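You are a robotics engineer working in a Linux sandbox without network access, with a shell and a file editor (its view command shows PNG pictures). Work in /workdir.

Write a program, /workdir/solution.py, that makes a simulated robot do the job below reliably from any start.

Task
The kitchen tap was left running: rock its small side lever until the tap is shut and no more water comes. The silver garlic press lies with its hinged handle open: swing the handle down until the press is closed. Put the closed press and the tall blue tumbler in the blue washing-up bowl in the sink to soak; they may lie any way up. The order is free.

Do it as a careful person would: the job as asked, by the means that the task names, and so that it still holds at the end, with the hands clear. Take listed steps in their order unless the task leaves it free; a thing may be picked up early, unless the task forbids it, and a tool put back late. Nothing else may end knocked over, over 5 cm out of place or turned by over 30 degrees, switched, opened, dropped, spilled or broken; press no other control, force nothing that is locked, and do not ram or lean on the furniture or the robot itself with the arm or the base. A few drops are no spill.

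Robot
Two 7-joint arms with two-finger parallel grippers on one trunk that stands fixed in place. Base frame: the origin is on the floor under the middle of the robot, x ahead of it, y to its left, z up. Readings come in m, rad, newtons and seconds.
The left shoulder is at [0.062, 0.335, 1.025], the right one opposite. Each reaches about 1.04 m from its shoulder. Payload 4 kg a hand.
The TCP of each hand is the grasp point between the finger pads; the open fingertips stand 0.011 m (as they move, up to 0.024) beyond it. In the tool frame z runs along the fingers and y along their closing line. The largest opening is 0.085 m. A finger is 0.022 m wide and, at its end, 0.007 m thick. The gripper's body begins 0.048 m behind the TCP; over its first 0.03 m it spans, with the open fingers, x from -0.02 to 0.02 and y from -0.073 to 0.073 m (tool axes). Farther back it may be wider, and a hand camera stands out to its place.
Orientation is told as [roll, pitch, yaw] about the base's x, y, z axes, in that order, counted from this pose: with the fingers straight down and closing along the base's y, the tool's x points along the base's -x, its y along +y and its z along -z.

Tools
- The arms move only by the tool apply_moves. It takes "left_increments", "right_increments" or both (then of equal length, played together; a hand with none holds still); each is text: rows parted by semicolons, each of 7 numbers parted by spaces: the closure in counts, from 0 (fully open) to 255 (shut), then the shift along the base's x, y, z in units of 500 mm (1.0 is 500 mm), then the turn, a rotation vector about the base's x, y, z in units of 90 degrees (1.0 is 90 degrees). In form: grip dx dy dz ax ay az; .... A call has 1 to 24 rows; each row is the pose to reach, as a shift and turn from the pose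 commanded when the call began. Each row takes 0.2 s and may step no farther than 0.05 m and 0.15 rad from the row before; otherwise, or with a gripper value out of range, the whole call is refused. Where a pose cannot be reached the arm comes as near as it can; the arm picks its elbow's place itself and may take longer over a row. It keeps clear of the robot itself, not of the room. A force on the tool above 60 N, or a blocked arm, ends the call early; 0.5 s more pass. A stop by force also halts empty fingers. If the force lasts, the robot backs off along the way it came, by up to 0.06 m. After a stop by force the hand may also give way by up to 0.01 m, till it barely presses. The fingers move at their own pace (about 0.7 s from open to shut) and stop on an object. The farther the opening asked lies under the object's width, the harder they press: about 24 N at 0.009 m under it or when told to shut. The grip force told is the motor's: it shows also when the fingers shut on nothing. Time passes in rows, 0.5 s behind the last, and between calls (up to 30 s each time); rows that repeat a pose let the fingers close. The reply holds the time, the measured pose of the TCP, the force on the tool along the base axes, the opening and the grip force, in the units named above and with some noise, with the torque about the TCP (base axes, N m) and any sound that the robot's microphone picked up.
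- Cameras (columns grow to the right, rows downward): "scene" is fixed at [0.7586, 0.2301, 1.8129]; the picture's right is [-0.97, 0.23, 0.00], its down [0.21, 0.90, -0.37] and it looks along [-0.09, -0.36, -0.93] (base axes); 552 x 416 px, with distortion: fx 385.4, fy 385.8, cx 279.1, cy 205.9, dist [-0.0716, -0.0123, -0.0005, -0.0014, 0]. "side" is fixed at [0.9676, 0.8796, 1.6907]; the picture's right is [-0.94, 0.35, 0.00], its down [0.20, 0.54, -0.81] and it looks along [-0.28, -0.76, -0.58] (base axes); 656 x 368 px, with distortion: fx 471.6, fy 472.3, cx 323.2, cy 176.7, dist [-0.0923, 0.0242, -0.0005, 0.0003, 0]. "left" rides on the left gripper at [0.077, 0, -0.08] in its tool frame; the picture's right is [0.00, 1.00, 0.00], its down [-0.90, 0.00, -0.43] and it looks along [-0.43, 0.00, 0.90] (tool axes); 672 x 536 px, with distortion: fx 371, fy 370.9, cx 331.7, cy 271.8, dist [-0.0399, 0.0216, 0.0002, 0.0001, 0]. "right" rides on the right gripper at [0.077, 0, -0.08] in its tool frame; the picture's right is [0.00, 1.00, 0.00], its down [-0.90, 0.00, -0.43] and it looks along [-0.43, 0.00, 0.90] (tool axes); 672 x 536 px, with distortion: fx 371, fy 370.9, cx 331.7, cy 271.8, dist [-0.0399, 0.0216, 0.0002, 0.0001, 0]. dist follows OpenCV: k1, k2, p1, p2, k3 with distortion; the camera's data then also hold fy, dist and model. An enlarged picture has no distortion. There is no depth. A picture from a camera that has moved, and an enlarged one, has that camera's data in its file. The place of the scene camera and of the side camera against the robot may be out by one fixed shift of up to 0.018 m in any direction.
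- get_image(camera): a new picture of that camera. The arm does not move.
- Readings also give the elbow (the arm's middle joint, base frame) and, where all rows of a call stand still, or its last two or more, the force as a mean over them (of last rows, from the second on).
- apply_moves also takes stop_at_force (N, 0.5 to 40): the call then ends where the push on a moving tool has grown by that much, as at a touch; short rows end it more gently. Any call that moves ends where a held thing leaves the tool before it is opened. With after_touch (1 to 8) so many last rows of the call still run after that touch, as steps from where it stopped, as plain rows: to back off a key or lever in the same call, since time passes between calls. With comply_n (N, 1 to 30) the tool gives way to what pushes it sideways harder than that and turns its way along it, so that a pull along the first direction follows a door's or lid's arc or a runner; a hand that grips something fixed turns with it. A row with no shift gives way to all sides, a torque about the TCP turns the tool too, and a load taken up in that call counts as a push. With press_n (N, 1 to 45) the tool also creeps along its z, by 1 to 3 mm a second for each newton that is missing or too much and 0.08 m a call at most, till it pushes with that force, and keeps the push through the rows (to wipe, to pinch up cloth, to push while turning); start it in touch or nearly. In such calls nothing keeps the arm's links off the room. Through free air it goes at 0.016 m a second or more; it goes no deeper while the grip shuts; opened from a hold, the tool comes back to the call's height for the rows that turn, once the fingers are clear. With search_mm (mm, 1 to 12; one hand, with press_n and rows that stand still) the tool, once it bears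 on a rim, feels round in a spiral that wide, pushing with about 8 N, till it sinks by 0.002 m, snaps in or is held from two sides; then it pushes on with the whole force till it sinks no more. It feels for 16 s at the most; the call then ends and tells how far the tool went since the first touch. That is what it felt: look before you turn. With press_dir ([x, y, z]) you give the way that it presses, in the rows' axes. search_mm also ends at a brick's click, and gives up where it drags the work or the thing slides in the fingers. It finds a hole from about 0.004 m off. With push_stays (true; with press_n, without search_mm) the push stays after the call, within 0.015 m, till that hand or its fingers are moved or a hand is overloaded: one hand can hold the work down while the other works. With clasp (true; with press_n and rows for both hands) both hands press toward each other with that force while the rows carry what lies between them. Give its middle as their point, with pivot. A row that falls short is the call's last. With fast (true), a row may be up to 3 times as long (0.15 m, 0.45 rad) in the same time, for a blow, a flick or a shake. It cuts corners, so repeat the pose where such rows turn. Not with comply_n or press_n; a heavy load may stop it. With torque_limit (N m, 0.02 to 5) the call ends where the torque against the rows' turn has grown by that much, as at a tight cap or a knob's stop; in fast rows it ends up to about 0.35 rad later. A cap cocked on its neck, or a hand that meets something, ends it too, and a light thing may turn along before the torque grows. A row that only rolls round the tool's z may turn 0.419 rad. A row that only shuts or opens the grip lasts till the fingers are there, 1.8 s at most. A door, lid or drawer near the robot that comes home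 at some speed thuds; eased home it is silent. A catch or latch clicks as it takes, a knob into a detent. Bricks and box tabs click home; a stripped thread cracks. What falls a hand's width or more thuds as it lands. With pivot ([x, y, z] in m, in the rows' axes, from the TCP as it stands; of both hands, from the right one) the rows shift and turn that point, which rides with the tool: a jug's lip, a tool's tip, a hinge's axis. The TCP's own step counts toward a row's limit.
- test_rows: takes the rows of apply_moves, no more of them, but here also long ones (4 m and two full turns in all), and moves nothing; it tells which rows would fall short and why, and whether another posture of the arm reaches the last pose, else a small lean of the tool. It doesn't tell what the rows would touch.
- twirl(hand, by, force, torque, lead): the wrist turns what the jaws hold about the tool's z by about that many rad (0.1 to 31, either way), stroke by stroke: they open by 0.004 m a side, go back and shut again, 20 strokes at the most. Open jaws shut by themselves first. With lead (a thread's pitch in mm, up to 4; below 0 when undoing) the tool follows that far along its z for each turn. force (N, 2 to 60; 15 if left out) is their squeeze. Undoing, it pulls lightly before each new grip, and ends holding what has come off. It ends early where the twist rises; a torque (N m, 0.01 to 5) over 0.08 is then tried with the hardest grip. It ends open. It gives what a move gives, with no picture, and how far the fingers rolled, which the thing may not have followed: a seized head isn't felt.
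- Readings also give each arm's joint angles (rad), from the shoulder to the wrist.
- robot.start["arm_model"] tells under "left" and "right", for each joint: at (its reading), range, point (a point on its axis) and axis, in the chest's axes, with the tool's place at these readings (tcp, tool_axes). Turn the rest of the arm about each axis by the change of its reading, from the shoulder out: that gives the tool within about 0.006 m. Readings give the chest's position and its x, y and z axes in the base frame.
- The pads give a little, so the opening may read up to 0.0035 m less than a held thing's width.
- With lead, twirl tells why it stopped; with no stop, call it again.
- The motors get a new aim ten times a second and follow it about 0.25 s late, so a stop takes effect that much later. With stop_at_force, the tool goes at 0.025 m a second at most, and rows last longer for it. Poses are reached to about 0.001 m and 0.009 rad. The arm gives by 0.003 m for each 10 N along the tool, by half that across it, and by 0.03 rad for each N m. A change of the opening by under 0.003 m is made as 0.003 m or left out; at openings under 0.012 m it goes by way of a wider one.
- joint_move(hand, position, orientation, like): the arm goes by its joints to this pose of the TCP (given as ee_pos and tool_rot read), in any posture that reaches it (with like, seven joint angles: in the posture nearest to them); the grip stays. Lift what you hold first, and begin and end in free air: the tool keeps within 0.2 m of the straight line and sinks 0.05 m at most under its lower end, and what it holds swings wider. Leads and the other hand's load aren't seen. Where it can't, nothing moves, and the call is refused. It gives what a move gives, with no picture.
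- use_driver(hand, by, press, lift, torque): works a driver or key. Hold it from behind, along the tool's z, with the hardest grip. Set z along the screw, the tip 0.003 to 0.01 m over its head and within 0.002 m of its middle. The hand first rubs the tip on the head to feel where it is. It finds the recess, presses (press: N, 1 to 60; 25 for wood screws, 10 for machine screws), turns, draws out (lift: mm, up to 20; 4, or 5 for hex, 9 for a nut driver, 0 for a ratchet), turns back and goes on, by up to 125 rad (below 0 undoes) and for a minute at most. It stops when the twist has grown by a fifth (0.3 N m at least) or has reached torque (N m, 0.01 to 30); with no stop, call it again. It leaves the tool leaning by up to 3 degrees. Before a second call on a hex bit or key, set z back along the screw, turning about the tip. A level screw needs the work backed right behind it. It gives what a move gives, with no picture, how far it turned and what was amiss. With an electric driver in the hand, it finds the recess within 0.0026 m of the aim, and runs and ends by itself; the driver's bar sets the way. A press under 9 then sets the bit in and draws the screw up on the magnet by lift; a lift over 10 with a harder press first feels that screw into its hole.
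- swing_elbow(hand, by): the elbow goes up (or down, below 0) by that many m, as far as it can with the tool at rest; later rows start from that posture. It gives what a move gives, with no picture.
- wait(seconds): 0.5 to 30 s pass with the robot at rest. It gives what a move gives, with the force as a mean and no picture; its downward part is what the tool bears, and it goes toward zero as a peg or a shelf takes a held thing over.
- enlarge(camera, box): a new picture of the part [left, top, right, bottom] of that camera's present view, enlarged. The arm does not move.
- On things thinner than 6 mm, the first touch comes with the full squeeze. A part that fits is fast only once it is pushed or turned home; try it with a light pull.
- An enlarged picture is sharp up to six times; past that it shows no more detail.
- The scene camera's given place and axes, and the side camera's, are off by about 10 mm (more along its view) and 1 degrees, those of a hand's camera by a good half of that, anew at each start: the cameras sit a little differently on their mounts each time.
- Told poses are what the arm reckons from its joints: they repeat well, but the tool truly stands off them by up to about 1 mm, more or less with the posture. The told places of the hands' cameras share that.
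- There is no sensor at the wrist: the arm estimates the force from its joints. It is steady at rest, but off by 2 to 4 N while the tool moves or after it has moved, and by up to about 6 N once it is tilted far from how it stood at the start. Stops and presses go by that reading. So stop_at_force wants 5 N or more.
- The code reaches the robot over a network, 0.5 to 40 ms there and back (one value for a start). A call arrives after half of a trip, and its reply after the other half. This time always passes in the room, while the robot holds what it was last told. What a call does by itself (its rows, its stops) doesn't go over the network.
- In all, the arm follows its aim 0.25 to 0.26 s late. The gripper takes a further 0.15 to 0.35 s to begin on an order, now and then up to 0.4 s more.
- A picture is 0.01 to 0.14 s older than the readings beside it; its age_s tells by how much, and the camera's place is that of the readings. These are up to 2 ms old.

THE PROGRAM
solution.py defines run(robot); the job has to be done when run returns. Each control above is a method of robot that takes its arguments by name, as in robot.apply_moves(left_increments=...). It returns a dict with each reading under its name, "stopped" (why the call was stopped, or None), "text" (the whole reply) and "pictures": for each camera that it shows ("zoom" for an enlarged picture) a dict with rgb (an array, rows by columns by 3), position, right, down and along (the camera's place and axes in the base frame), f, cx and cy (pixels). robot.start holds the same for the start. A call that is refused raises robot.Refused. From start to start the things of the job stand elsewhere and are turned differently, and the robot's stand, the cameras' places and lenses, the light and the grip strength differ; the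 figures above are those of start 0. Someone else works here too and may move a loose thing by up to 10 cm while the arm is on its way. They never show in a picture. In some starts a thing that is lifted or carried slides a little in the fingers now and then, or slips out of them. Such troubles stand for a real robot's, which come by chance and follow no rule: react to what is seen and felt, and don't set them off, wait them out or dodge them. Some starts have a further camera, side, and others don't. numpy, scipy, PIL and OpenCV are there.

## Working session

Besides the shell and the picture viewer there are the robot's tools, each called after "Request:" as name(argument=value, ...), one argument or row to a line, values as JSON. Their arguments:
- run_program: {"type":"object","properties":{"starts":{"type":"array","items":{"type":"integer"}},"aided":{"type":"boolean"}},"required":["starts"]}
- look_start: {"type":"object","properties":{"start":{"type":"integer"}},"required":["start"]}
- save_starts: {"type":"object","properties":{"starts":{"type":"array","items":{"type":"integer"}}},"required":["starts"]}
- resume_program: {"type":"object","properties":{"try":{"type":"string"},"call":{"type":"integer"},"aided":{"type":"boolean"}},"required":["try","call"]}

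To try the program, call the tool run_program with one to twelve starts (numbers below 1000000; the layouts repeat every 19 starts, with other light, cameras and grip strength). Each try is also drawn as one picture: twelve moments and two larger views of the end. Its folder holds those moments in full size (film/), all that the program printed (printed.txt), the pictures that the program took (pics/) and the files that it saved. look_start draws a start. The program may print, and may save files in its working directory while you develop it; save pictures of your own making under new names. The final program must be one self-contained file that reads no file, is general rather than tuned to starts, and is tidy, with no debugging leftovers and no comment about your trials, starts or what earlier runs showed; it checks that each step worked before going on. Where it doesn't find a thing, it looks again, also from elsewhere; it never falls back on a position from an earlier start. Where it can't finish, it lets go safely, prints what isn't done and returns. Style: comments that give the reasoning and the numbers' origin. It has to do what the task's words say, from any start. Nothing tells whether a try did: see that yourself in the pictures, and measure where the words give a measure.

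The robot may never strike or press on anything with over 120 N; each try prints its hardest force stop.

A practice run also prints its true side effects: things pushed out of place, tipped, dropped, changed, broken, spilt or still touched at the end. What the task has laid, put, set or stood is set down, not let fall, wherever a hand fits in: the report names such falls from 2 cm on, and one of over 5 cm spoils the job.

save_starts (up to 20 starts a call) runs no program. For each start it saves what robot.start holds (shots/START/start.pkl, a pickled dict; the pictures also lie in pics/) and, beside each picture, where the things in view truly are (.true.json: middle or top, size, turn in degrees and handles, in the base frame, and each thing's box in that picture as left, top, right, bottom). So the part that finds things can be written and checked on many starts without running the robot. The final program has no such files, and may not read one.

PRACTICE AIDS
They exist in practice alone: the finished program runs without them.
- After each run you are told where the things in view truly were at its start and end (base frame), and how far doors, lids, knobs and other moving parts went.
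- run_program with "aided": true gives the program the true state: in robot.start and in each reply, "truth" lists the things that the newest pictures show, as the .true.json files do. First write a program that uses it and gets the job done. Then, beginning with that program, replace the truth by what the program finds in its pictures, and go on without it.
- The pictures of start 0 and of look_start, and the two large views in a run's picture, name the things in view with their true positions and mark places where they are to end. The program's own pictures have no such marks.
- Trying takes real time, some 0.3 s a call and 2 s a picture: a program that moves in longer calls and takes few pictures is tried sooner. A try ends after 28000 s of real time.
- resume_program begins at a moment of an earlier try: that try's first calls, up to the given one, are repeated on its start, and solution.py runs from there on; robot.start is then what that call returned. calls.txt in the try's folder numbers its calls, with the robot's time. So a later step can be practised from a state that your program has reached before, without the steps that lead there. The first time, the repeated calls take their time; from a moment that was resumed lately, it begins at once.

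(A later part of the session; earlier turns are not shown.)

```bash
cd /workdir && ls && wc -l src/* && cat src/a_head.py src/b_view.py src/c_match.py
```

```text
base.py
build.sh
d2.py
dev.py
dev_tail.py
dump.py
exp_tail.py
fix0_left.npy
fix0_right.npy
lk.py
m1.py
mont.py
mounts
pics
runs
shots
show.py
solution.py
src
start0
sv.py
t1.py
t2.py
t3.py
t4.py
t5.py
t6.py
t7.py
t_cal.py
t_geo.py
t_geo2.py
tail_survey.py
view
  115 src/a_head.py
  130 src/b_view.py
  101 src/c_match.py
   62 src/d_find.py
  192 src/e_things.py
  272 src/f_motion.py
  370 src/g_job.py
 1242 total
"""Shut the kitchen tap, close the garlic press, and put the press and the tumbler in the washing-up bowl.

Outline
  1. The start pictures tell roughly where the sink is. Each hand camera then calibrates its own mount on
     the speckled worktop, and the edges of the sink fix the kitchen's place to about a millimetre.
  2. Every thing is found by laying a model of its outline over the edges in the pictures.
  3. The tap comes first, so that nothing has to pass through running water; then the press, because the
     tall tumbler would stand in the gripper's way in the bowl; then the tumbler.
  4. Loose things may be moved or may slip. So each approach is made in stages with a look at each, every
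     contact is made under a force stop, and a step that has gone wrong starts again from a fresh search.

Lengths are in metres, angles in radians and forces in newtons.
"""
import itertools
from collections import namedtuple
from functools import cached_property, partial

import cv2
import numpy as np
from scipy.optimize import least_squares
from scipy.spatial.transform import Rotation

np.set_printoptions(precision=4, suppress=True, linewidth=200)  # DEV
def note(*a): print(*a)  # DEV
X, Y, Z = np.eye(3)
DEG = np.pi / 180

# ---------------------------------------------------------------------------------------------------------
# The kitchen and the things in it, as measured in calibrated hand-camera pictures.
# The kitchen frame has its origin on the floor under the near right corner of the sink's basin; x runs
# toward the wall, y along the worktop to the left. Where that frame lies is found anew in every run.
# ---------------------------------------------------------------------------------------------------------
WORKTOP_Z = 0.903
SINK_Z = 0.906                                  # the steel plate round the basin
BASIN_Z = 0.733
BASIN = (0.0, 0.294, 0.0, 0.463)                # x from, x to, y from, y to
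PLATE = (-0.037, 0.373, -0.077, 1.07)
WORKTOP = (-0.161, 0.42, -0.323, 1.6)
TAP_PIVOT = np.array([0.338, 0.006, 0.938])     # the lever turns about the kitchen's y through this point
LEVER_LENGTH, LEVER_RADIUS = 0.078, 0.008       # the length is taken square to the pivot's axis
LEVER_SPLAY = -0.245                            # the rod also leans to the right, by this much per length
LEVER_SHUT = 31.5 * DEG                         # its slope when shut; it opens upward, by 40 degrees at most
NOZZLE = np.array([0.236, 0.185, 1.112])

BOWL_RIM_Z, BOWL_FLOOR_Z = 0.864, 0.738
BOWL_RIM_R, BOWL_MOUTH_R, BOWL_FLOOR_R = 0.139, 0.131, 0.100
TUMBLER_HEIGHT, TUMBLER_RIM_R, TUMBLER_MIDDLE_R, TUMBLER_FOOT_R = 0.200, 0.035, 0.032, 0.029

# The press in its own frame: origin at the hinge, x along the lower handle, z up when it lies on its feet.
PRESS_LENGTH = 0.173
PRESS_HINGE_Z = 0.021                           # above what it lies on
PRESS_TOP = 0.012                               # the back of the upper handle, from the line through the hinge
PRESS_LOWER_Z = 0.011                           # the middle of the lower handle, likewise
PRESS_CUP_X, PRESS_CUP_Z, PRESS_CUP_R = 0.024, 0.0135, 0.018
HANDLE_WIDTH, HANDLE_THICKNESS = 0.017, 0.008


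class Unfinished(Exception):
    """A step can't be completed; the message says why."""


# ---------------------------------------------------------------------------------------------------------
# Geometry
# ---------------------------------------------------------------------------------------------------------
def unit(v):
    return v / np.maximum(np.linalg.norm(v, axis=-1, keepdims=True), 1e-9)


def dot(a, b):
    return (a * b).sum(-1, keepdims=True)


def turn(rotvec):
    """The matrix of a rotation vector."""
    return cv2.Rodrigues(np.asarray(rotvec, float))[0]


def rotvec(matrix):
    return Rotation.from_matrix(matrix).as_rotvec()


def level(heading):
    """The level unit vector (or vectors) with this heading."""
    return np.stack([np.cos(heading), np.sin(heading), np.zeros_like(heading)], -1)


def heading_of(v):
    return np.arctan2(v[1], v[0])


def spaced(a, b, gap):
    """Points from a to b, at most `gap` apart."""
    a, b = np.asarray(a, float), np.asarray(b, float)
    return np.linspace(a, b, int(np.ceil(np.linalg.norm(b - a) / gap)) + 1)


def balls(a, b, radius):
    """A rod as overlapping balls, rows of (x, y, z, radius)."""
    centres = spaced(a, b, radius * 0.8)
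    return np.c_[centres, np.full(len(centres), radius)]


def placed(cloud, position, axes):
    """Balls given in a frame of their own, in the base frame."""
    return np.c_[position + cloud[:, :3] @ axes.T, cloud[:, 3]]


def tool(heading, tilt):
    """Tool axes with the fingers swung by `tilt` from straight down toward `heading`, closing level.

    The hand camera is on the far side, where the last wrist joint is in the middle of its range.
    """
    return turn(heading * Z) @ turn(-tilt * Y) @ np.diag([1.0, -1.0, -1.0])


# ---------------------------------------------------------------------------------------------------------
# Pictures
# ---------------------------------------------------------------------------------------------------------
def edge_field(rgb, seen):
    """Per pixel, the direction of the edge there as (cos, sin) of twice its angle, shrunk to 0 where flat.

    Only direction counts, not contrast or its sign: that holds in any light, and for a silver thing that
    is now lighter and now darker than the speckles behind it. On speckles alone it averages to zero.
    """
    image = cv2.GaussianBlur(np.sqrt(rgb.astype(np.float32) + 4), (0, 0), 0.9)
    gx, gy = cv2.Sobel(image, -1, 1, 0), cv2.Sobel(image, -1, 0, 1)
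    xx, yy, xy = (gx * gx).sum(2), (gy * gy).sum(2), (gx * gy).sum(2)
    energy = xx + yy
    grain = np.percentile(energy[seen], 25) if seen.any() else 0.0
    # Mixing in the surroundings' energy makes the field peak on the edge itself rather than on its flanks.
    scale = seen / (0.8 * energy + 0.2 * cv2.GaussianBlur(energy, (0, 0), 2.5) + 3 * grain + 0.3)
    return np.dstack([(yy - xx) * scale, -2 * xy * scale]).astype(np.float32)


class View:
    """A picture with its camera. `hidden` holds clouds of points (the own fingers) that block the view."""

    def __init__(self, picture, mount=np.zeros(6), hidden=()):
        self.rgb = picture["rgb"]
        self.focal = np.array([picture["f"], picture.get("fy", picture["f"])])
        self.centre = np.array([picture["cx"], picture["cy"]])
        self.dist = np.array(picture.get("dist", np.zeros(5)), float)
        self.told_position = np.array(picture["position"], float)
        self.told_axes = Rotation.from_matrix(np.c_[picture["right"], picture["down"], picture["along"]]).as_matrix()
        self.hidden = hidden
        self.remount(mount)

    def remount(self, mount):
        """Apply a correction of the camera's mount: a shift and a rotation vector, in the camera's axes."""
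        self.position = self.told_position + self.told_axes @ mount[:3]
        self.axes = self.told_axes @ turn(mount[3:])

    def pixels(self, points):
        local = (points - self.position) @ self.axes
        depth = np.maximum(local[..., 2], 1e-3)
        x, y = local[..., 0] / depth, local[..., 1] / depth
        r2 = np.minimum(x * x + y * y, 1.6)     # beyond the picture's corners the polynomial would fold back
        k1, k2, p1, p2, k3 = self.dist
        gain = 1 + r2 * (k1 + r2 * (k2 + r2 * k3)) + 2 * (p1 * np.clip(y, -2, 2) + p2 * np.clip(x, -2, 2))
        return np.stack([x * gain + p2 * r2, y * gain + p1 * r2], -1) * self.focal + self.centre

    def sample(self, image, pixels):
        """Values of `image` at an array of rows of pixels; zero outside it."""
        return cv2.remap(image, np.clip(pixels, -9, 9999).astype(np.float32), None, cv2.INTER_LINEAR)

    @cached_property
    def seen(self):
        mask = np.ones(self.rgb.shape[:2], np.uint8)
        for cloud in self.hidden:
            cv2.fillConvexPoly(mask, cv2.convexHull(np.clip(self.pixels(cloud), -4e3, 4e3).astype(np.int32)), 0)
        return cv2.erode(mask, np.ones((7, 7), np.uint8), borderValue=0) > 0

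    @cached_property
    def edges(self):
        return np.dstack([edge_field(self.rgb, self.seen), self.seen.astype(np.float32)])

    def from_above(self, grid):
        """The picture redrawn on a grid of points, and which of them it shows."""
        pixels = self.pixels(grid)
        return self.sample(self.rgb, pixels), self.sample(self.seen.astype(np.float32), pixels) > 0.99

    def share(self, test, points):
        """How many of the points show a colour that passes `test`, and how many are in sight."""
        pixels = self.pixels(points)[None]
        shown = self.sample(self.seen.astype(np.float32), pixels)[0] > 0.99
        return test(*(self.sample(self.rgb, pixels)[0, shown].T + 1.0)).sum(), shown.sum()


def plane_grid(area, z, step):
    """Points of a level plane; rows run along y and columns along x, so that no mirroring comes in."""
    x, y = np.meshgrid(np.arange(area[0], area[1], step), np.arange(area[2], area[3], step))
    return np.dstack([x, y, np.full_like(x, z)])


def calibrate(views, area):
    """The correction of a hand camera's mount under which all views agree on the worktop's speckles.

    The told mount is off by up to about a centimetre, more than the fingers clear the tumbler by.
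    Returns None if the views share too little or still disagree.
    """
    step = 0.001                                # about one pixel of the hand camera at survey height
    grid = plane_grid(area, WORKTOP_Z, step)
    sift, features = cv2.SIFT_create(6000, contrastThreshold=0.03), []
    for view in views:
        rgb, seen = view.from_above(grid)
        grey = np.log(rgb.mean(2) + 8).astype(np.float32)
        grey = np.clip(128 + 200 * (grey - cv2.GaussianBlur(grey, (0, 0), 10)), 0, 255).astype(np.uint8)
        keys, codes = sift.detectAndCompute(grey, cv2.erode(seen.astype(np.uint8), np.ones((9, 9), np.uint8)))
        if len(keys) > 30:
            # OpenCV's SIFT reports its points a quarter of a pixel too far right and down.
            points = grid[0, 0] + step * np.array([(k.pt[0] - 0.25, k.pt[1] - 0.25, 0) for k in keys])
            features.append((view, points, codes))

    pairs = []
    for (a, points_a, codes_a), (b, points_b, codes_b) in itertools.combinations(features, 2):
        matches = [(m.queryIdx, m.trainIdx) for m, n in cv2.BFMatcher().knnMatch(codes_a, codes_b, k=2)
                   if m.distance < 0.75 * n.distance
                   and np.linalg.norm(points_a[m.queryIdx] - points_b[m.trainIdx]) < 0.06]
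        if len(matches) < 30:
            continue
        on_a, on_b = points_a[[m[0] for m in matches]], points_b[[m[1] for m in matches]]
        # Only points that truly lie in the worktop's plane share one homography.
        good = cv2.findHomography(on_a[:, :2] / step, on_b[:, :2] / step, cv2.RANSAC, 0.8)[1].ravel() > 0
        if good.sum() >= 30:
            pairs.append([(view, (on[good] - view.position) @ view.axes) for view, on in ((a, on_a), (b, on_b))])
    if len(pairs) < 3:
        return None

    def misses(mount):
        """Per pair of views, how far apart their rays meet the worktop, weighted so that pairs count alike."""
        result = []
        for pair in pairs:
            hits = []
            for view, rays in pair:
                view.remount(mount)
                rays = rays @ view.axes.T
                hits.append(view.position + rays * (WORKTOP_Z - view.position[2]) / rays[:, 2:])
            result.append((hits[0] - hits[1]).ravel() / np.sqrt(len(rays) * len(pairs)))
        return np.concatenate(result)

    # The faint pull toward zero only settles directions that the views leave open.
    mount = least_squares(lambda m: np.r_[misses(m), 0.004 * m], np.zeros(6), x_scale=0.001).x
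    return mount if np.linalg.norm(misses(mount)) < 0.0015 else None


# ---------------------------------------------------------------------------------------------------------
# Matching outlines to pictures
# An outline is a function of (poses, eye): for each of n poses, seen from the point `eye`, it gives m points
# on the thing's edges (n, m, 3), the edges' directions there (n, m, 3) and weights (n, m).
# ---------------------------------------------------------------------------------------------------------
def join(parts):
    """One outline from several (points, directions, weights), each with its entries broadcast."""
    parts = [(p, np.broadcast_to(d, p.shape), np.broadcast_to(w, p.shape[:2])) for p, d, w in parts]
    return [np.concatenate(column, 1) for column in zip(*parts)]


def line(a, b, count, weight=1.0):
    """A straight edge; a and b are (n, 3)."""
    share = ((np.arange(count) + 0.5) / count)[:, None]
    return a[:, None] + share * (b - a)[:, None], unit(b - a)[:, None], weight


def circle(centre, axis, radius, count, weight=1.0):
    first = unit(np.cross(axis, [0.3, 0.5, 0.1]))[..., None, :]
    second = np.cross(np.asarray(axis)[..., None, :], first)
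    angle = np.linspace(0, 2 * np.pi, count, endpoint=False)[:, None]
    return (centre[:, None] + radius * (first * np.cos(angle) + second * np.sin(angle)),
            second * np.cos(angle) - first * np.sin(angle), weight)


def flanks(a, b, radius_a, radius_b, eye, count, weight=1.0):
    """The two sides of a round rod or slim cone from a to b, as seen from `eye`."""
    axis = unit(b - a)
    toward = eye - a - axis * ((eye - a) * axis).sum(1, keepdims=True)
    lean = np.minimum(radius_a / np.linalg.norm(toward, axis=1, keepdims=True), 1.0)
    normals = [unit(toward) * lean + side * np.cross(axis, unit(toward)) * np.sqrt(1 - lean ** 2) for side in (1, -1)]
    return [line(a + radius_a * n, b + radius_b * n, count, weight) for n in normals]


def agreement(outline, poses, views):
    """Per pose: the summed agreement of its outline with the views' edges, and the weight that is in sight."""
    total, sight = np.zeros(len(poses)), np.zeros(len(poses))
    for view in views:
        points, directions, weights = outline(poses, view.position)
        pixels = view.pixels(points)
        run = unit(view.pixels(points + 0.001 * directions) - pixels)
        field = view.sample(view.edges, pixels)
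        along = field[..., 0] * (run[..., 0] ** 2 - run[..., 1] ** 2) + field[..., 1] * 2 * run[..., 0] * run[..., 1]
        # A negative weight marks a place where an edge would speak against the pose; lack of one proves nothing.
        total += (weights * np.where(weights < 0, np.maximum(along, 0), along)).sum(1)
        sight += (np.maximum(weights, 0) * field[..., 2]).sum(1)
    return total, sight


def refine(outline, views, pose, spread, rounds=10, batch=120):
    """Climb from `pose` to the best fit nearby (cross-entropy search). Gives the pose, its sum and its mean."""
    random = np.random.default_rng(0)
    best, spread = np.array(pose, float), np.array(spread, float)
    for _ in range(rounds):
        poses = best + spread * random.standard_normal((batch, len(best))) * random.random((batch, 1)) * 1.7
        poses[0] = best
        total, sight = agreement(outline, poses, views)
        order = np.argsort(-total)
        best = poses[order[0]]
        spread = 0.5 * spread + 0.5 * np.sqrt(np.mean((poses[order[:batch // 10]] - best) ** 2, 0))
    return best, total[order[0]], total[order[0]] / max(sight[order[0]], 1.0)


def best_of(outline, poses, views):
    """Of the poses that aren't None, the one that agrees best; None if there is none."""
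    poses = np.array([pose for pose in poses if pose is not None])
    return poses[agreement(outline, poses, views)[0].argmax()] if len(poses) else None


def sweep(view, figure, z, area, headings, step, count):
    """The best places (score, x, y, heading) of a flat figure at height z, all over `area`.

    The figure is an outline about the origin. Seen from above it looks the same everywhere, so one
    correlation per heading tries all places.
    """
    points, directions, weights = (part[0] for part in figure)
    reach = int(np.linalg.norm(points, axis=1).max() / step) + 2
    grid = plane_grid(np.array(area) + reach * step * np.array([-1, 1, -1, 1]), z, step)
    field = edge_field(*view.from_above(grid))
    best, best_heading = np.full(grid.shape[:2], -1.0, np.float32), np.zeros(grid.shape[:2])
    for heading in headings:
        spin = turn(heading * Z)
        column, row = (np.round(points @ spin.T / step).astype(int)[:, :2] + reach).T
        angle = 2 * heading_of((directions @ spin.T).T)
        score = 0
        for channel, part in enumerate((np.cos(angle), np.sin(angle))):
            kernel = np.zeros((2 * reach + 1, 2 * reach + 1), np.float32)
            np.add.at(kernel, (row, column), weights * part / weights[weights > 0].sum())
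            score = score + cv2.filter2D(field[..., channel], -1, kernel, borderType=cv2.BORDER_CONSTANT)
        best_heading[score > best] = heading
        best = np.maximum(best, score)
    best, best_heading, grid = (a[reach:-reach, reach:-reach] for a in (best, best_heading, grid))
    found, apart = [], int(0.012 / step)
    for _ in range(count):
        row, column = np.unravel_index(best.argmax(), best.shape)
        if best[row, column] > 0.1:
            found.append((best[row, column], *grid[row, column, :2], best_heading[row, column]))
        best[max(row - apart, 0):row + apart + 1, max(column - apart, 0):column + apart + 1] = -1
    return found
```

```bash
cd /workdir && cat src/d_find.py src/e_things.py
```

```text
# ---------------------------------------------------------------------------------------------------------
# Finding the sink, the tap and the bowl
# ---------------------------------------------------------------------------------------------------------
def sink_outline(poses, eye):
    """Poses are (x, y, heading) of the kitchen frame. The edges are the basin's, the plate's and the worktop's."""
    def at(x, y, z=SINK_Z):
        return poses[:, :1] * X + poses[:, 1:2] * Y + x * level(poses[:, 2]) + y * level(poses[:, 2] + 90 * DEG) + z * Z

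    near, far, right, left = BASIN
    corners = [at(near, right), at(far, right), at(far, left), at(near, left)]
    return join([line(corners[i - 1], corners[i], 70) for i in range(4)]
                + [line(at(PLATE[0], PLATE[2]), at(PLATE[1], PLATE[2]), 60),
                   line(at(PLATE[0], PLATE[2]), at(PLATE[0], left), 70),
                   line(at(WORKTOP[0], PLATE[2], WORKTOP_Z), at(WORKTOP[0], left, WORKTOP_Z), 40)])


def bowl_outline(poses, eye):
    """Poses are (x, y) of the bowl's middle; the edges are the outer and the inner one of its rim."""
    centre = poses[:, :1] * X + poses[:, 1:2] * Y + BOWL_RIM_Z * Z
    return join([circle(centre, Z, BOWL_RIM_R, 160), circle(centre, Z, BOWL_MOUTH_R, 160, 0.4)])


def is_bowl_blue(red, green, blue):
    return (blue > 1.7 * red) & (green > 1.25 * red)


def colour_share(views, test, points):
    hits, shown = np.sum([view.share(test, points) for view in views], 0)
    return hits / max(shown, 1)


def find_bowl(views, area):
    """The (x, y) of the bowl within `area`, or None."""
    figure = bowl_outline(np.zeros((1, 2)), None)
    figure[0] = figure[0] * [1, 1, 0]
    fits = []
    for view in views:
        for _, x, y, _ in sweep(view, figure, BOWL_RIM_Z, area, [0.0], 0.003, 2):
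            pose, total, mean = refine(bowl_outline, views, (x, y), (0.004, 0.004), rounds=6, batch=40)
            wall = circle(np.r_[pose, BOWL_RIM_Z - 0.008][None], Z, BOWL_MOUTH_R - 0.002, 60)[0][0]
            if mean > 0.3 and total > 25 and colour_share(views, is_bowl_blue, wall) > 0.3:
                fits.append((total, pose))
    return max(fits, key=lambda fit: fit[0])[1] if fits else None


def find_sink(view):
    """(mean agreement, pose) of the kitchen frame in one picture. The bowl stands in the basin and leads the way."""
    bowl = find_bowl([view], (0.4, 1.2, -0.7, 0.7))
    if bowl is None:
        return 0.0, None
    middle = np.array([BASIN[1], BASIN[3], 0]) / 2
    figure = sink_outline(np.array([[-middle[0], -middle[1], 0]]), None)
    figure[0] = figure[0] * [1, 1, 0]
    area = (bowl[0] - 0.05, bowl[0] + 0.05, bowl[1] - 0.13, bowl[1] + 0.13)
    fits = [(0.0, None)]
    for _, x, y, heading in sweep(view, figure, SINK_Z, area, np.arange(-20, 20.1, 1) * DEG, 0.004, 3):
        corner = np.array([x, y, 0]) - turn(heading * Z) @ middle
        pose, _, mean = refine(sink_outline, [view], (*corner[:2], heading), (0.004, 0.004, 0.01), batch=60)
        fits.append((mean, pose))
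    return max(fits, key=lambda fit: fit[0])


# ---------------------------------------------------------------------------------------------------------
# Finding the press
# A pose is (x, y, z) of the hinge, the heading, pitch and roll of the lower handle, and the opening angle.
# ---------------------------------------------------------------------------------------------------------
def press_axes(poses):
    """Unit vectors along the lower handle, across it and up from it, then along the upper handle and up from it."""
    along, across, up = Rotation.from_euler("ZYX", poses[..., 3:6]).as_matrix().T.swapaxes(1, -1)
    cos, sin = np.cos(poses[..., 6:]), np.sin(poses[..., 6:])
    return along, across, up, cos * along + sin * up, cos * up - sin * along


def handle_outline(start, end, across, up, eye, count):
    """A handle is a bar with rounded edges, smooth inside. That it ends tells it from the worktop's trim."""
    along, rounding = unit(end - start), 0.003
    normal = unit(np.cross(along, eye - start))
    half = rounding * normal + sum(np.sign(dot(normal, axis)) * (size / 2 - rounding) * axis
                                   for axis, size in ((across, HANDLE_WIDTH), (up, HANDLE_THICKNESS)))
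    # Of the end face's two long edges, the one between a face in sight and a face out of sight.
    edge = end - np.sign(dot(along, eye - end) * dot(up, eye - end)) * (HANDLE_THICKNESS / 2 - 0.001) * up
    parts = [line(edge - 0.005 * across, edge + 0.005 * across, 4, 2.0), (line(start, end, count)[0], normal[:, None], -1.0)]
    for side in (half, -half):
        parts += [line(start + side, end + side, count), line(end + side + 0.008 * along, end + side + 0.04 * along, 8, -1.0)]
    return parts


def press_outline(poses, eye):
    along, across, up, upper, back = press_axes(poses)
    hinge = poses[:, :3]
    lower_start = hinge + (PRESS_LOWER_Z - PRESS_HINGE_Z) * up
    upper_start = hinge + (PRESS_TOP - HANDLE_THICKNESS / 2) * back
    cup = hinge + PRESS_CUP_X * along + (PRESS_CUP_Z - PRESS_HINGE_Z) * up
    points, directions, weights = join(
        handle_outline(lower_start + (PRESS_CUP_X + PRESS_CUP_R) * along, lower_start + PRESS_LENGTH * along, across, up, eye, 24)
        + [circle(cup, up, PRESS_CUP_R, 28), circle(cup, up, PRESS_CUP_R - 0.0035, 22, 0.5)])
    # What lies behind the upper handle counts neither way: see where each ray passes through its mid-plane.
    rays = points - eye
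    through = eye - upper_start[:, None] + rays * dot(upper_start - eye, back)[:, None] / (dot(rays, back[:, None]) + 1e-9)
    hidden = ((np.abs(dot(through, across[:, None])) < HANDLE_WIDTH / 2 + 0.001) & (up[:, None, 2:] > 0.5)
              & (np.abs(dot(through, upper[:, None]) - PRESS_LENGTH / 2) < PRESS_LENGTH / 2))
    return join([(points, directions, np.where(hidden[..., 0], 0, weights))]
                + handle_outline(upper_start, upper_start + PRESS_LENGTH * upper, across, back, eye, 30))


def press_balls(pose):
    along, _, up, upper, back = press_axes(pose)
    hinge = pose[:3]
    lower_start, upper_start = hinge + (PRESS_LOWER_Z - PRESS_HINGE_Z) * up, hinge + (PRESS_TOP - HANDLE_THICKNESS / 2) * back
    return np.vstack([balls(lower_start, lower_start + (PRESS_LENGTH - 0.006) * along, 0.01),
                      balls(upper_start, upper_start + (PRESS_LENGTH - 0.006) * upper, 0.01),
                      [(*(hinge + PRESS_CUP_X * along - 0.003 * up), PRESS_CUP_R)]])


def fit_press(views, pose):
    """The pose of a press that is about here, or None. Speckles and the sink's edges reach a mean of 0.4."""
    # A bar that is shifted along itself still fits fairly well, so that direction is scanned farther.
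    for reach in (0.0, 0.06):
        poses = pose + np.r_[level(pose[3]), 0, 0, 0, 0] * np.arange(-reach, reach + 0.001, 0.003)[:, None]
        pose, total, mean = refine(press_outline, views, best_of(press_outline, poses, views),
                                   (0.003, 0.003, 0, 0.02, 0, 0, 0.02), rounds=6, batch=70)
    note('fit press', pose, round(total), round(mean, 2)) if len(views) == 1 else 0  # DEV
    return pose if mean > 0.47 and total > 35 * len(views) else None


def bar_figure(length, width, taper=0.0):
    """A smooth bar seen from above, for `sweep`. Edges that run on past its ends count against it."""
    half, beyond = length / 2 * X[None], 0.04 * X
    parts = [(line(-half, half, 60)[0], Y, -0.3)]
    for side in (width / 2 * Y, -width / 2 * Y):
        parts += [line(side - half - slant, side + half + slant, 60, 0.5) for slant in (taper * Y, -taper * Y)]
        parts += [line(side + sign * (half + beyond / 8), side + sign * (half + beyond), 16, -1.2) for sign in (1, -1)]
    return join(parts)


def find_press(views, area, floor):
    """The pose of a press that lies on its feet at height `floor` within `area`, or None."""
    # The level bar that shows from above: the lower handle of an open press, or the back of a closed one.
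    bars = ((PRESS_CUP_X + PRESS_CUP_R, PRESS_LOWER_Z, np.arange(8, 116, 4)), (0.0, PRESS_HINGE_Z + PRESS_TOP - 0.004, (0, 3, 6)))
    starts = []
    for view, (begin, height, angles) in itertools.product(views, bars):
        figure = bar_figure(PRESS_LENGTH - begin, HANDLE_WIDTH + 0.001)
        for _, x, y, heading in sweep(view, figure, floor + height, area, np.arange(0, 180, 2.0) * DEG, 0.002, 5):
            poses = np.array([(*((x, y, floor + PRESS_HINGE_Z) - ((begin + PRESS_LENGTH) / 2 + shift) * level(way)), way, 0, 0, angle * DEG)
                              for way in (heading, heading + np.pi) for shift in np.arange(-0.024, 0.025, 0.006) for angle in angles])
            total, _ = agreement(press_outline, poses, views)
            starts.append((total.max(), poses[total.argmax()]))
    starts.sort(key=lambda start: -start[0])
    return best_of(press_outline, [fit_press(views, pose) for _, pose in starts[:3]], views)


# ---------------------------------------------------------------------------------------------------------
# Finding the tumbler
# A pose is (x, y, z) of its middle, then the heading and the angle by which its mouth leans from upright.
# ---------------------------------------------------------------------------------------------------------
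def tumbler_axis(poses):
    return np.sin(poses[..., 4:]) * level(poses[..., 3]) + np.cos(poses[..., 4:]) * Z


def tumbler_outline(poses, eye):
    axis = tumbler_axis(poses)
    foot, rim = poses[:, :3] - TUMBLER_HEIGHT / 2 * axis, poses[:, :3] + TUMBLER_HEIGHT / 2 * axis
    # From nearly in line with the axis, the rim hides the flanks.
    aside = np.linalg.norm(np.cross(eye - foot, axis), axis=1, keepdims=True) > TUMBLER_RIM_R + 0.015
    parts = flanks(foot, rim, TUMBLER_FOOT_R, TUMBLER_RIM_R, eye, 40, aside * 1.0)
    for centre, radius, outward in ((foot, TUMBLER_FOOT_R, -axis), (rim, TUMBLER_RIM_R, axis)):
        points, directions, _ = circle(centre, axis, radius, 50)
        shown = (dot(eye - points, points - centre[:, None])[..., 0] > 0) | (dot(eye - centre, outward) > 0)
        parts.append((points, directions, shown * 1.0))
    return join(parts)


def is_tumbler_blue(red, green, blue):
    """Its blue leans to violet, where the bowl's leans to green."""
    return (blue > 1.25 * green) & (green < 1.6 * red)


def tumbler_colour(views, pose):
    """The share of the tumbler's outside, as far as it faces the cameras, that has its colour."""
    axis = tumbler_axis(pose)
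    ring = circle(np.zeros((1, 3)), axis, 1.0, 24)[0][0]
    points = np.array([pose[:3] + step * axis + TUMBLER_MIDDLE_R * ring for step in np.linspace(-0.09, 0.09, 20)])
    facing = [points[dot(unit(view.position - points), ring)[..., 0] > 0.15] for view in views]
    counts = [view.share(is_tumbler_blue, shown) for view, shown in zip(views, facing) if len(shown)]
    return sum(hits for hits, _ in counts) / max(sum(shown for _, shown in counts), 10)


def tumbler_balls(pose):
    end = (TUMBLER_HEIGHT / 2 - TUMBLER_FOOT_R) * tumbler_axis(pose)
    cloud = balls(pose[:3] - end, pose[:3] + end, 0.02)
    cloud[:, 3] = np.linspace(TUMBLER_FOOT_R, TUMBLER_RIM_R, len(cloud))
    return cloud


def fit_tumbler(views, pose):
    """The pose of a tumbler that is about here, or None. Mugs and speckles reach a mean of 0.35."""
    # Lying, it can point any way; in the bowl it floats or rests on the press, so height and slope are free too.
    lying, afloat = pose[4] > 45 * DEG, pose[2] < BOWL_RIM_Z
    spread = (0.004, 0.004, 0.006 * afloat, 0.04 * lying, 0.04 * afloat)
    pose, total, mean = refine(tumbler_outline, views, pose, spread, rounds=10, batch=60)
    note('fit tumbler', pose, round(total), round(mean, 2), round(tumbler_colour(views, pose), 2)) if mean > 0.35 or len(views) == 1 else 0  # DEV
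    return pose if mean > 0.45 and total > 20 and tumbler_colour(views, pose) > 0.5 else None


def find_tumbler(views, area, floor):
    """The pose of the tumbler, standing or lying at height `floor` within `area`, or None."""
    rim, side = join([circle(np.zeros((1, 3)), Z, TUMBLER_RIM_R, 100)]), bar_figure(TUMBLER_HEIGHT, 2 * TUMBLER_MIDDLE_R, 0.003)
    starts = [(x, y, floor + TUMBLER_HEIGHT / 2, 0, 0) for view in views
              for _, x, y, _ in sweep(view, rim, floor + TUMBLER_HEIGHT, area, [0.0], 0.002, 2)]
    pose = best_of(tumbler_outline, [fit_tumbler(views, np.array(start)) for start in starts], views)
    if pose is None:
        # A cone lies with its axis sloping up toward the mouth, here by 1.7 degrees.
        starts = [(x, y, floor + TUMBLER_MIDDLE_R, heading + way, 88.3 * DEG) for view in views for way in (0, np.pi)
                  for _, x, y, heading in sweep(view, side, floor + TUMBLER_MIDDLE_R, area, np.arange(0, 180, 3.0) * DEG, 0.004, 2)]
        pose = best_of(tumbler_outline, [fit_tumbler(views, np.array(start)) for start in starts], views)
    return pose


# ---------------------------------------------------------------------------------------------------------
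# The tap
# ---------------------------------------------------------------------------------------------------------
def lever_direction(angle):
    """From the pivot along the lever, in the kitchen frame, with unit length square to the pivot's axis."""
    slope = LEVER_SHUT + angle
    return np.stack([-np.cos(slope), np.full_like(slope, LEVER_SPLAY), np.sin(slope)], -1)


def find_lever(views, room):
    """The lever's opening angle, or None if it doesn't show."""
    def outline(poses, eye):
        # Beside the angle, a pose holds a small shift along the pivot's axis, to take up what the frame is off by.
        pivot = room.point(*TAP_PIVOT) + poses[:, 1:] * room.axes[:, 1]
        rod = LEVER_LENGTH * lever_direction(poses[:, 0]) @ room.axes.T
        return join(flanks(pivot + 0.25 * rod, pivot + rod, LEVER_RADIUS, LEVER_RADIUS, eye, 12)
                    + [circle(pivot + rod, unit(rod), LEVER_RADIUS, 24)])

    poses = np.array(list(itertools.product(np.arange(-5, 45, 0.5) * DEG, np.arange(-0.005, 0.0051, 0.0005))))
    total, sight = agreement(outline, poses, views)
    best = total.argmax()
    note('lever', poses[best] * (1 / DEG, 1000), round(total[best] / max(sight[best], 24), 2))  # DEV
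    return poses[best, 0] if total[best] / max(sight[best], 24) > 0.55 else None


def stream_strength(view, room):
    """How well a thin upright thread under the nozzle agrees with the picture; None if it isn't in sight."""
    def outline(poses, eye):
        top = room.point(*NOZZLE) + poses @ room.axes.T[:2]
        return join(flanks(top - 0.02 * Z, top - 0.25 * Z, 0.0025, 0.002, eye, 60))

    poses = np.array(list(itertools.product(np.arange(-0.008, 0.0081, 0.001), repeat=2)))
    total, sight = agreement(outline, poses, [view])
    return total.max() / sight.max() if sight.max() > 50 else None
```

```bash
cd /workdir && cat src/f_motion.py
```

```text
# ---------------------------------------------------------------------------------------------------------
# The room
# ---------------------------------------------------------------------------------------------------------
# What the arms keep off, as boxes (x from, x to, y from, y to, z from, z to) in the kitchen frame.
FURNITURE = np.array([
    (*WORKTOP[:2], WORKTOP[2], PLATE[2], 0, WORKTOP_Z),             # worktop right of the sink
    (WORKTOP[0], PLATE[0], *WORKTOP[2:], 0, WORKTOP_Z),             # worktop in front of it
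    (PLATE[0], BASIN[0], PLATE[2], WORKTOP[3], 0, SINK_Z),          # the plate round the basin, on four sides
    (BASIN[1], WORKTOP[1], PLATE[2], WORKTOP[3], 0, SINK_Z),
    (*PLATE[:2], PLATE[2], BASIN[2], 0, SINK_Z),
    (*PLATE[:2], BASIN[3], WORKTOP[3], 0, SINK_Z),
    (*BASIN, 0, BASIN_Z),
    (0.40, 1.0, -1.0, 2.0, 0, 2.5),                                 # wall
    (-0.22, 0.5, -1.2, -0.452, 0, 2.0),                             # fridge
    (-0.157, 0.033, -0.452, -0.370, 0.985, 1.5),                    # tea towel hanging on it
    (0.091, 0.263, -0.322, -0.140, 0, 1.03),                        # basket with sponge and paste
    (0.230, 0.286, -0.133, -0.077, 0, 1.06),                        # hand soap
    (0.208, 0.276, -0.120, -0.090, 1.05, 1.125),                    # its pump
    (0.270, 0.42, -0.322, -0.110, 0, 1.40),                         # dish soap and brushes
    (0.318, 0.358, 0.036, 0.078, 0, 1.20),                          # the tap's column,
    (0.285, 0.345, 0.060, 0.130, 1.09, 1.21),                       # its spout with the rag on it,
    (0.250, 0.310, 0.105, 0.175, 1.09, 1.21),
    (0.216, 0.270, 0.150, 0.205, 1.108, 1.20),                      # and its nozzle
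    (0.025, 0.34, 0.530, 0.650, 0, 1.0),                            # mugs
    (0.020, 0.33, 0.670, 1.6, 0, 1.02),                             # rack and dishes
])


class Room:
    """Where the kitchen and the bowl are, and which loose things stand in the way."""

    def __init__(self, pose):
        self.set_pose(pose)
        self.bowl = None
        self.loose = {}

    def set_pose(self, pose):
        self.pose = pose
        self.origin, self.heading, self.axes = np.r_[pose[:2], 0], pose[2], turn(pose[2] * Z)

    def point(self, x, y, z):
        """A point of the kitchen frame, in the base frame."""
        return self.origin + self.axes @ (x, y, z)

    def local(self, points):
        return (points - self.origin) @ self.axes

    def area(self, box):
        """The base frame's rectangle round a rectangle of the kitchen frame."""
        corners = np.array([self.point(x, y, 0) for x in box[:2] for y in box[2:]])
        return corners[:, 0].min(), corners[:, 0].max(), corners[:, 1].min(), corners[:, 1].max()

    def clearance(self, cloud, ignore=()):
        """The least gap between these balls and the room; `ignore` names loose things that may be touched."""
        centres, radii = cloud[:, :3], cloud[:, 3]
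        local = self.local(centres)[:, None]
        outside = np.maximum(np.maximum(FURNITURE[:, 0::2] - local, local - FURNITURE[:, 1::2]), 0)
        gaps = [np.linalg.norm(outside, axis=2).min(1)]
        for name, thing in self.loose.items():
            if name not in ignore:
                gaps.append((np.linalg.norm(centres[:, None] - thing[:, :3], axis=2) - thing[:, 3]).min(1))
        if self.bowl is not None:
            # The bowl's wall is a straight stroke in the plane of radius and height, 8 mm thick at the rim.
            foot, rim = np.array([BOWL_FLOOR_R + 0.004, BOWL_FLOOR_Z]), np.array([BOWL_MOUTH_R + 0.004, BOWL_RIM_Z - 0.003])
            offset = np.c_[np.linalg.norm(centres[:, :2] - self.bowl, axis=1), centres[:, 2]] - foot
            share = np.clip(offset @ (rim - foot) / np.sum((rim - foot) ** 2), 0, 1)
            gaps.append(np.linalg.norm(offset - share[:, None] * (rim - foot), axis=1) - 0.004)
        return (np.min(gaps, 0) - radii).min()


# ---------------------------------------------------------------------------------------------------------
# The arms
# ---------------------------------------------------------------------------------------------------------
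FULL_OPENING = 0.085
FINGER_HALF_WIDTH = 0.011
NOTHING = np.zeros((0, 4))
TOLD_ZERO = np.diag([-1.0, 1.0, -1.0])          # the tool's axes when roll, pitch and yaw read zero


def fingertip(opening):
    """How far the fingertips stand beyond the TCP: they swing forward as the fingers shut."""
    return 0.024 - 0.013 * (opening / FULL_OPENING) ** 2


def gripper_balls(opening):
    """The gripper in the tool frame. The pads are true to size; the rest has a few millimetres to spare."""
    half, tip = opening / 2, fingertip(opening)
    parts = [balls((0, 0, -0.092), (0, 0, -0.15), 0.046),                       # palm
             balls((0.055, 0, -0.105), (0.082, 0, -0.092), 0.028),              # hand camera
             balls((0.06, -0.03, -0.17), (0.06, 0.03, -0.17), 0.03)]            # block on the wrist
    for side in (1, -1):
        for x in (-0.007, 0.007):
            parts.append(balls((x, side * (half + 0.004), tip - 0.004), (x, side * (half + 0.006), tip - 0.03), 0.0045))
        parts.append(balls((0, side * (half + 0.013), tip - 0.045), (0, side * (0.036 + 0.5 * half), -0.066), 0.019))
    return np.vstack(parts)


def finger_clouds(opening):
    """Corners of the pads, the finger links and the knuckles in the tool frame: what blocks the hand camera."""
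    half, tip = opening / 2, fingertip(opening)
    sections = [[(half, tip), (half + 0.013, tip), (half, tip - 0.04), (half + 0.018, tip - 0.04)],
                [(half, tip - 0.035), (half + 0.03, tip - 0.035), (half, -0.06), (0.05 + 0.6 * half, -0.055)]]
    return [np.array([(x, side * y, z) for y, z in section for x in (-0.014, 0.014)])
            for side in (1, -1) for section in sections]


class Hand:
    """One arm with its gripper and camera."""

    def __init__(self, robot, name, room):
        self.robot, self.name, self.room = robot, name, room
        self.model = robot.start["arm_model"][name]
        self.chest = np.array(robot.start["chest position"])
        self.limits = np.array(self.model["range"])
        self.mount = np.zeros(6)
        self.grip = 0
        self.load = NOTHING                     # what the hand holds, as balls in the tool frame
        self.read(robot.start)
        self.first_view = self.view(robot.start["pictures"][name])
        points, axes, tcp, self.stretched_axes = self.kinematics(np.zeros(7))
        self.shoulder = np.r_[points[0, :2], points[1, 2]]
        self.upper_arm, self.forearm, self.wrist_to_tcp = np.diff([*points[[1, 3, 5], 2], tcp[2]])
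        self.senses = np.sign(axes.sum(1))      # stretched upright, each joint's axis is plus or minus y or z

    def read(self, reply):
        self.position = np.array(reply[self.name + "_ee_pos"])
        self.axes = Rotation.from_euler("xyz", reply[self.name + "_tool_rot"]).as_matrix() @ TOLD_ZERO
        self.joints = np.array(reply[self.name + "_joint angles"])
        self.opening = reply[self.name + "_gripper_width"]
        self.force = np.array(reply[self.name + "_force"])  # DEV
        note('   t %.1f' % reply['t'], self.name, self.position, 'w %.4f' % self.opening, self.force.round(0), self.joints.round(1), 'STOP ' + reply['stopped'][:90] if reply['stopped'] else '', *[l for l in reply.get('text', '').split('\n') if 'sound' in l.lower() or 'heard' in l.lower()])  # DEV
        return reply["stopped"]

    def view(self, picture):
        """A picture of this hand's camera, taken at the present pose."""
        clouds = finger_clouds(self.opening)
        if len(self.load):
            clouds.append(np.vstack([self.load[:, :3] + 1.3 * self.load[:, 3:] * way for way in (X, -X, Y, -Y)]))
        return View(picture, self.mount, [self.position + cloud @ self.axes.T for cloud in clouds])

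    def look(self):
        reply = self.robot.get_image(camera=self.name)
        dev_look(self, reply)  # DEV
        return self.view(reply["pictures"][self.name])

    # -- Planning ------------------------------------------------------------------------------------------
    def kinematics(self, joints):
        """Points and axes of the joints, then the TCP and the tool's axes."""
        rotation, shift, points, axes = np.eye(3), self.chest, [], []
        for axis, point, angle in zip(self.model["axis"], self.model["point"], joints - self.model["at"]):
            points.append(rotation @ point + shift)
            axes.append(rotation @ axis)
            joint = turn(np.multiply(axis, angle))
            rotation, shift = rotation @ joint, shift + rotation @ (point - joint @ point)
        return (np.array(points), np.array(axes), rotation @ self.model["tcp"] + shift,
                rotation @ np.transpose(self.model["tool_axes"]))

    def solve(self, position, axes):
        """The joint angles with the elbow straight up, or None if the pose is out of comfortable reach."""
        reach = position - self.wrist_to_tcp * axes[:, 2] - self.shoulder
        length, a, b = np.linalg.norm(reach), self.upper_arm, self.forearm
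        if not 0.3 < length < a + b - 0.012:
            return None
        elbow = np.arccos((length ** 2 - a * a - b * b) / (2 * a * b))
        lift = np.arccos(reach[2] / length) - np.arctan2(b * np.sin(elbow), a + b * np.cos(elbow))
        wrist = (turn(heading_of(reach) * Z) @ turn((lift + elbow) * Y)).T @ axes @ self.stretched_axes.T
        bend = np.arccos(np.clip(wrist[2, 2], -1, 1))
        joints = self.senses * [heading_of(reach), lift, 0, elbow, heading_of(wrist[:, 2]), bend,
                                np.arctan2(wrist[2, 1], -wrist[2, 0])]
        # Near a straight wrist the robot's own solver throws the elbow about, so that is left out too.
        if bend < 0.25 or abs(joints[4]) > 2.0 or (np.abs(joints - self.limits.mean(1)) > np.ptp(self.limits, axis=1) / 2 - 0.1).any():
            return None
        return joints

    def body(self, joints, opening, load):
        """The whole arm as balls, with a centimetre or two to spare for an elbow that the robot places itself."""
        points, _, position, axes = self.kinematics(joints)
        return np.vstack([placed(np.vstack([gripper_balls(opening), load]), position, axes),
                          balls(position - 0.16 * axes[:, 2], points[5], 0.052), [(*points[5], 0.075)],
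                          balls(points[5], points[3], 0.06), [(*points[3], 0.085)]])

    def gap(self, way, opening, load, ignore=()):
        """The least gap to the room while the joints go from each of these sets of angles to the next.

        The first set is where the arm stands anyway, and is not held against the way.
        """
        least = 1.0
        for a, b in zip(way, way[1:]):
            for joints in spaced(a, b, 0.06)[1:]:
                least = min(least, self.room.clearance(self.body(joints, opening, load), ignore))
                if least <= 0:
                    return least
        return least

    def clearance(self, poses, opening, load=NOTHING, ignore=()):
        """The same for poses that lie close together; -1 if one is out of reach or needs another posture."""
        way = [self.solve(*pose) for pose in poses]
        if any(joints is None for joints in way) or np.abs(np.diff(way, axis=0)).max() > 1.2:
            return -1.0
        return self.gap(way, opening, load, ignore)

    def route(self, position, axes):
        """Poses to go by to this one, straight or over raised places; None if there is no clear way."""
        def raised(place, lean):
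            tries = ((place + up * Z - back * unit((place - self.shoulder) * [1, 1, 0]), lean)
                     for up, back in ((0.12, 0.0), (0.12, 0.06), (0.07, 0.12), (0.12, 0.2)))
            return next((pose for pose in tries if self.solve(*pose) is not None), (place, lean))

        goal, rest = (position, axes), self.rest_pose()
        first, last = raised(self.position, self.axes), raised(*goal)
        for poses in ([goal], [first, goal], [last, goal], [first, last, goal], [rest, goal], [first, rest, last, goal]):
            way = [self.solve(*pose) for pose in poses]
            if all(joints is not None for joints in way) and self.gap([self.joints] + way, self.opening, self.load) > 0.004:
                return poses
        return None

    def rest_pose(self):
        """High in front of the own shoulder: clear of the worktop, the fridge and the other arm's work."""
        return np.array([0.43, 0.42 if self.name == "left" else -0.33, 1.24]), tool(0.0, 20 * DEG)

    # -- Moving --------------------------------------------------------------------------------------------
    def follow(self, poses):
        """Go by the joints from pose to pose, which keeps the elbow up. Returns why it stopped early, or None."""
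        for position, axes in poses:
            orientation = Rotation.from_matrix(axes @ TOLD_ZERO).as_euler("xyz")
            try:
                stopped = self.read(self.robot.joint_move(hand=self.name, position=position.tolist(), orientation=orientation.tolist(),
                                                          like=self.solve(position, axes).tolist()))
            except self.robot.Refused as refusal:
                stopped = f"refused: {refusal}"
                note(stopped)  # DEV
            if stopped:
                return stopped
        return None

    def travel(self, position, axes):
        """Go through free air to this pose. Tells whether the hand is there."""
        if not self.is_at(position, axes):
            self.follow(self.route(position, axes) or [])
        note('TRAVEL FAILED', position) if not self.is_at(position, axes) else 0  # DEV
        return self.is_at(position, axes)

    def is_at(self, position, axes):
        return np.linalg.norm(self.position - position) < 0.004 and np.linalg.norm(rotvec(self.axes @ axes.T)) < 0.04

    def play(self, poses, **options):
        """Play poses as rows, 0.2 s each. Returns why the robot stopped early, or None."""
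        for first in range(0, len(poses), 24):
            rows = "; ".join("%d %.5f %.5f %.5f %.5f %.5f %.5f" % (
                self.grip, *((position - self.position) / 0.5), *(rotvec(axes @ self.axes.T) / (90 * DEG)))
                for position, axes in poses[first:first + 24])
            stopped = self.read(self.robot.apply_moves(**{self.name + "_increments": rows}, **options))
            if stopped:
                return stopped
        return None

    def glide(self, position, axes=None, step=0.03, **options):
        """Go in a straight line, `step` per row."""
        return self.play(between((self.position, self.axes), (position, self.axes if axes is None else axes), step), **options)

    def set_opening(self, opening):
        self.grip = int(round(255 * (1 - opening / FULL_OPENING)))
        self.play([(self.position, self.axes)] * 2)


def between(start, end, step=0.03, angle=0.12):
    """Poses on the straight way from one pose to another, without the first."""
    shift, spin = end[0] - start[0], rotvec(end[1] @ start[1].T)
    count = int(np.ceil(max(np.linalg.norm(shift) / step, np.linalg.norm(spin) / angle, 1)))
    return [(start[0] + shift * k / count, turn(spin * k / count) @ start[1]) for k in range(1, count + 1)]
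```

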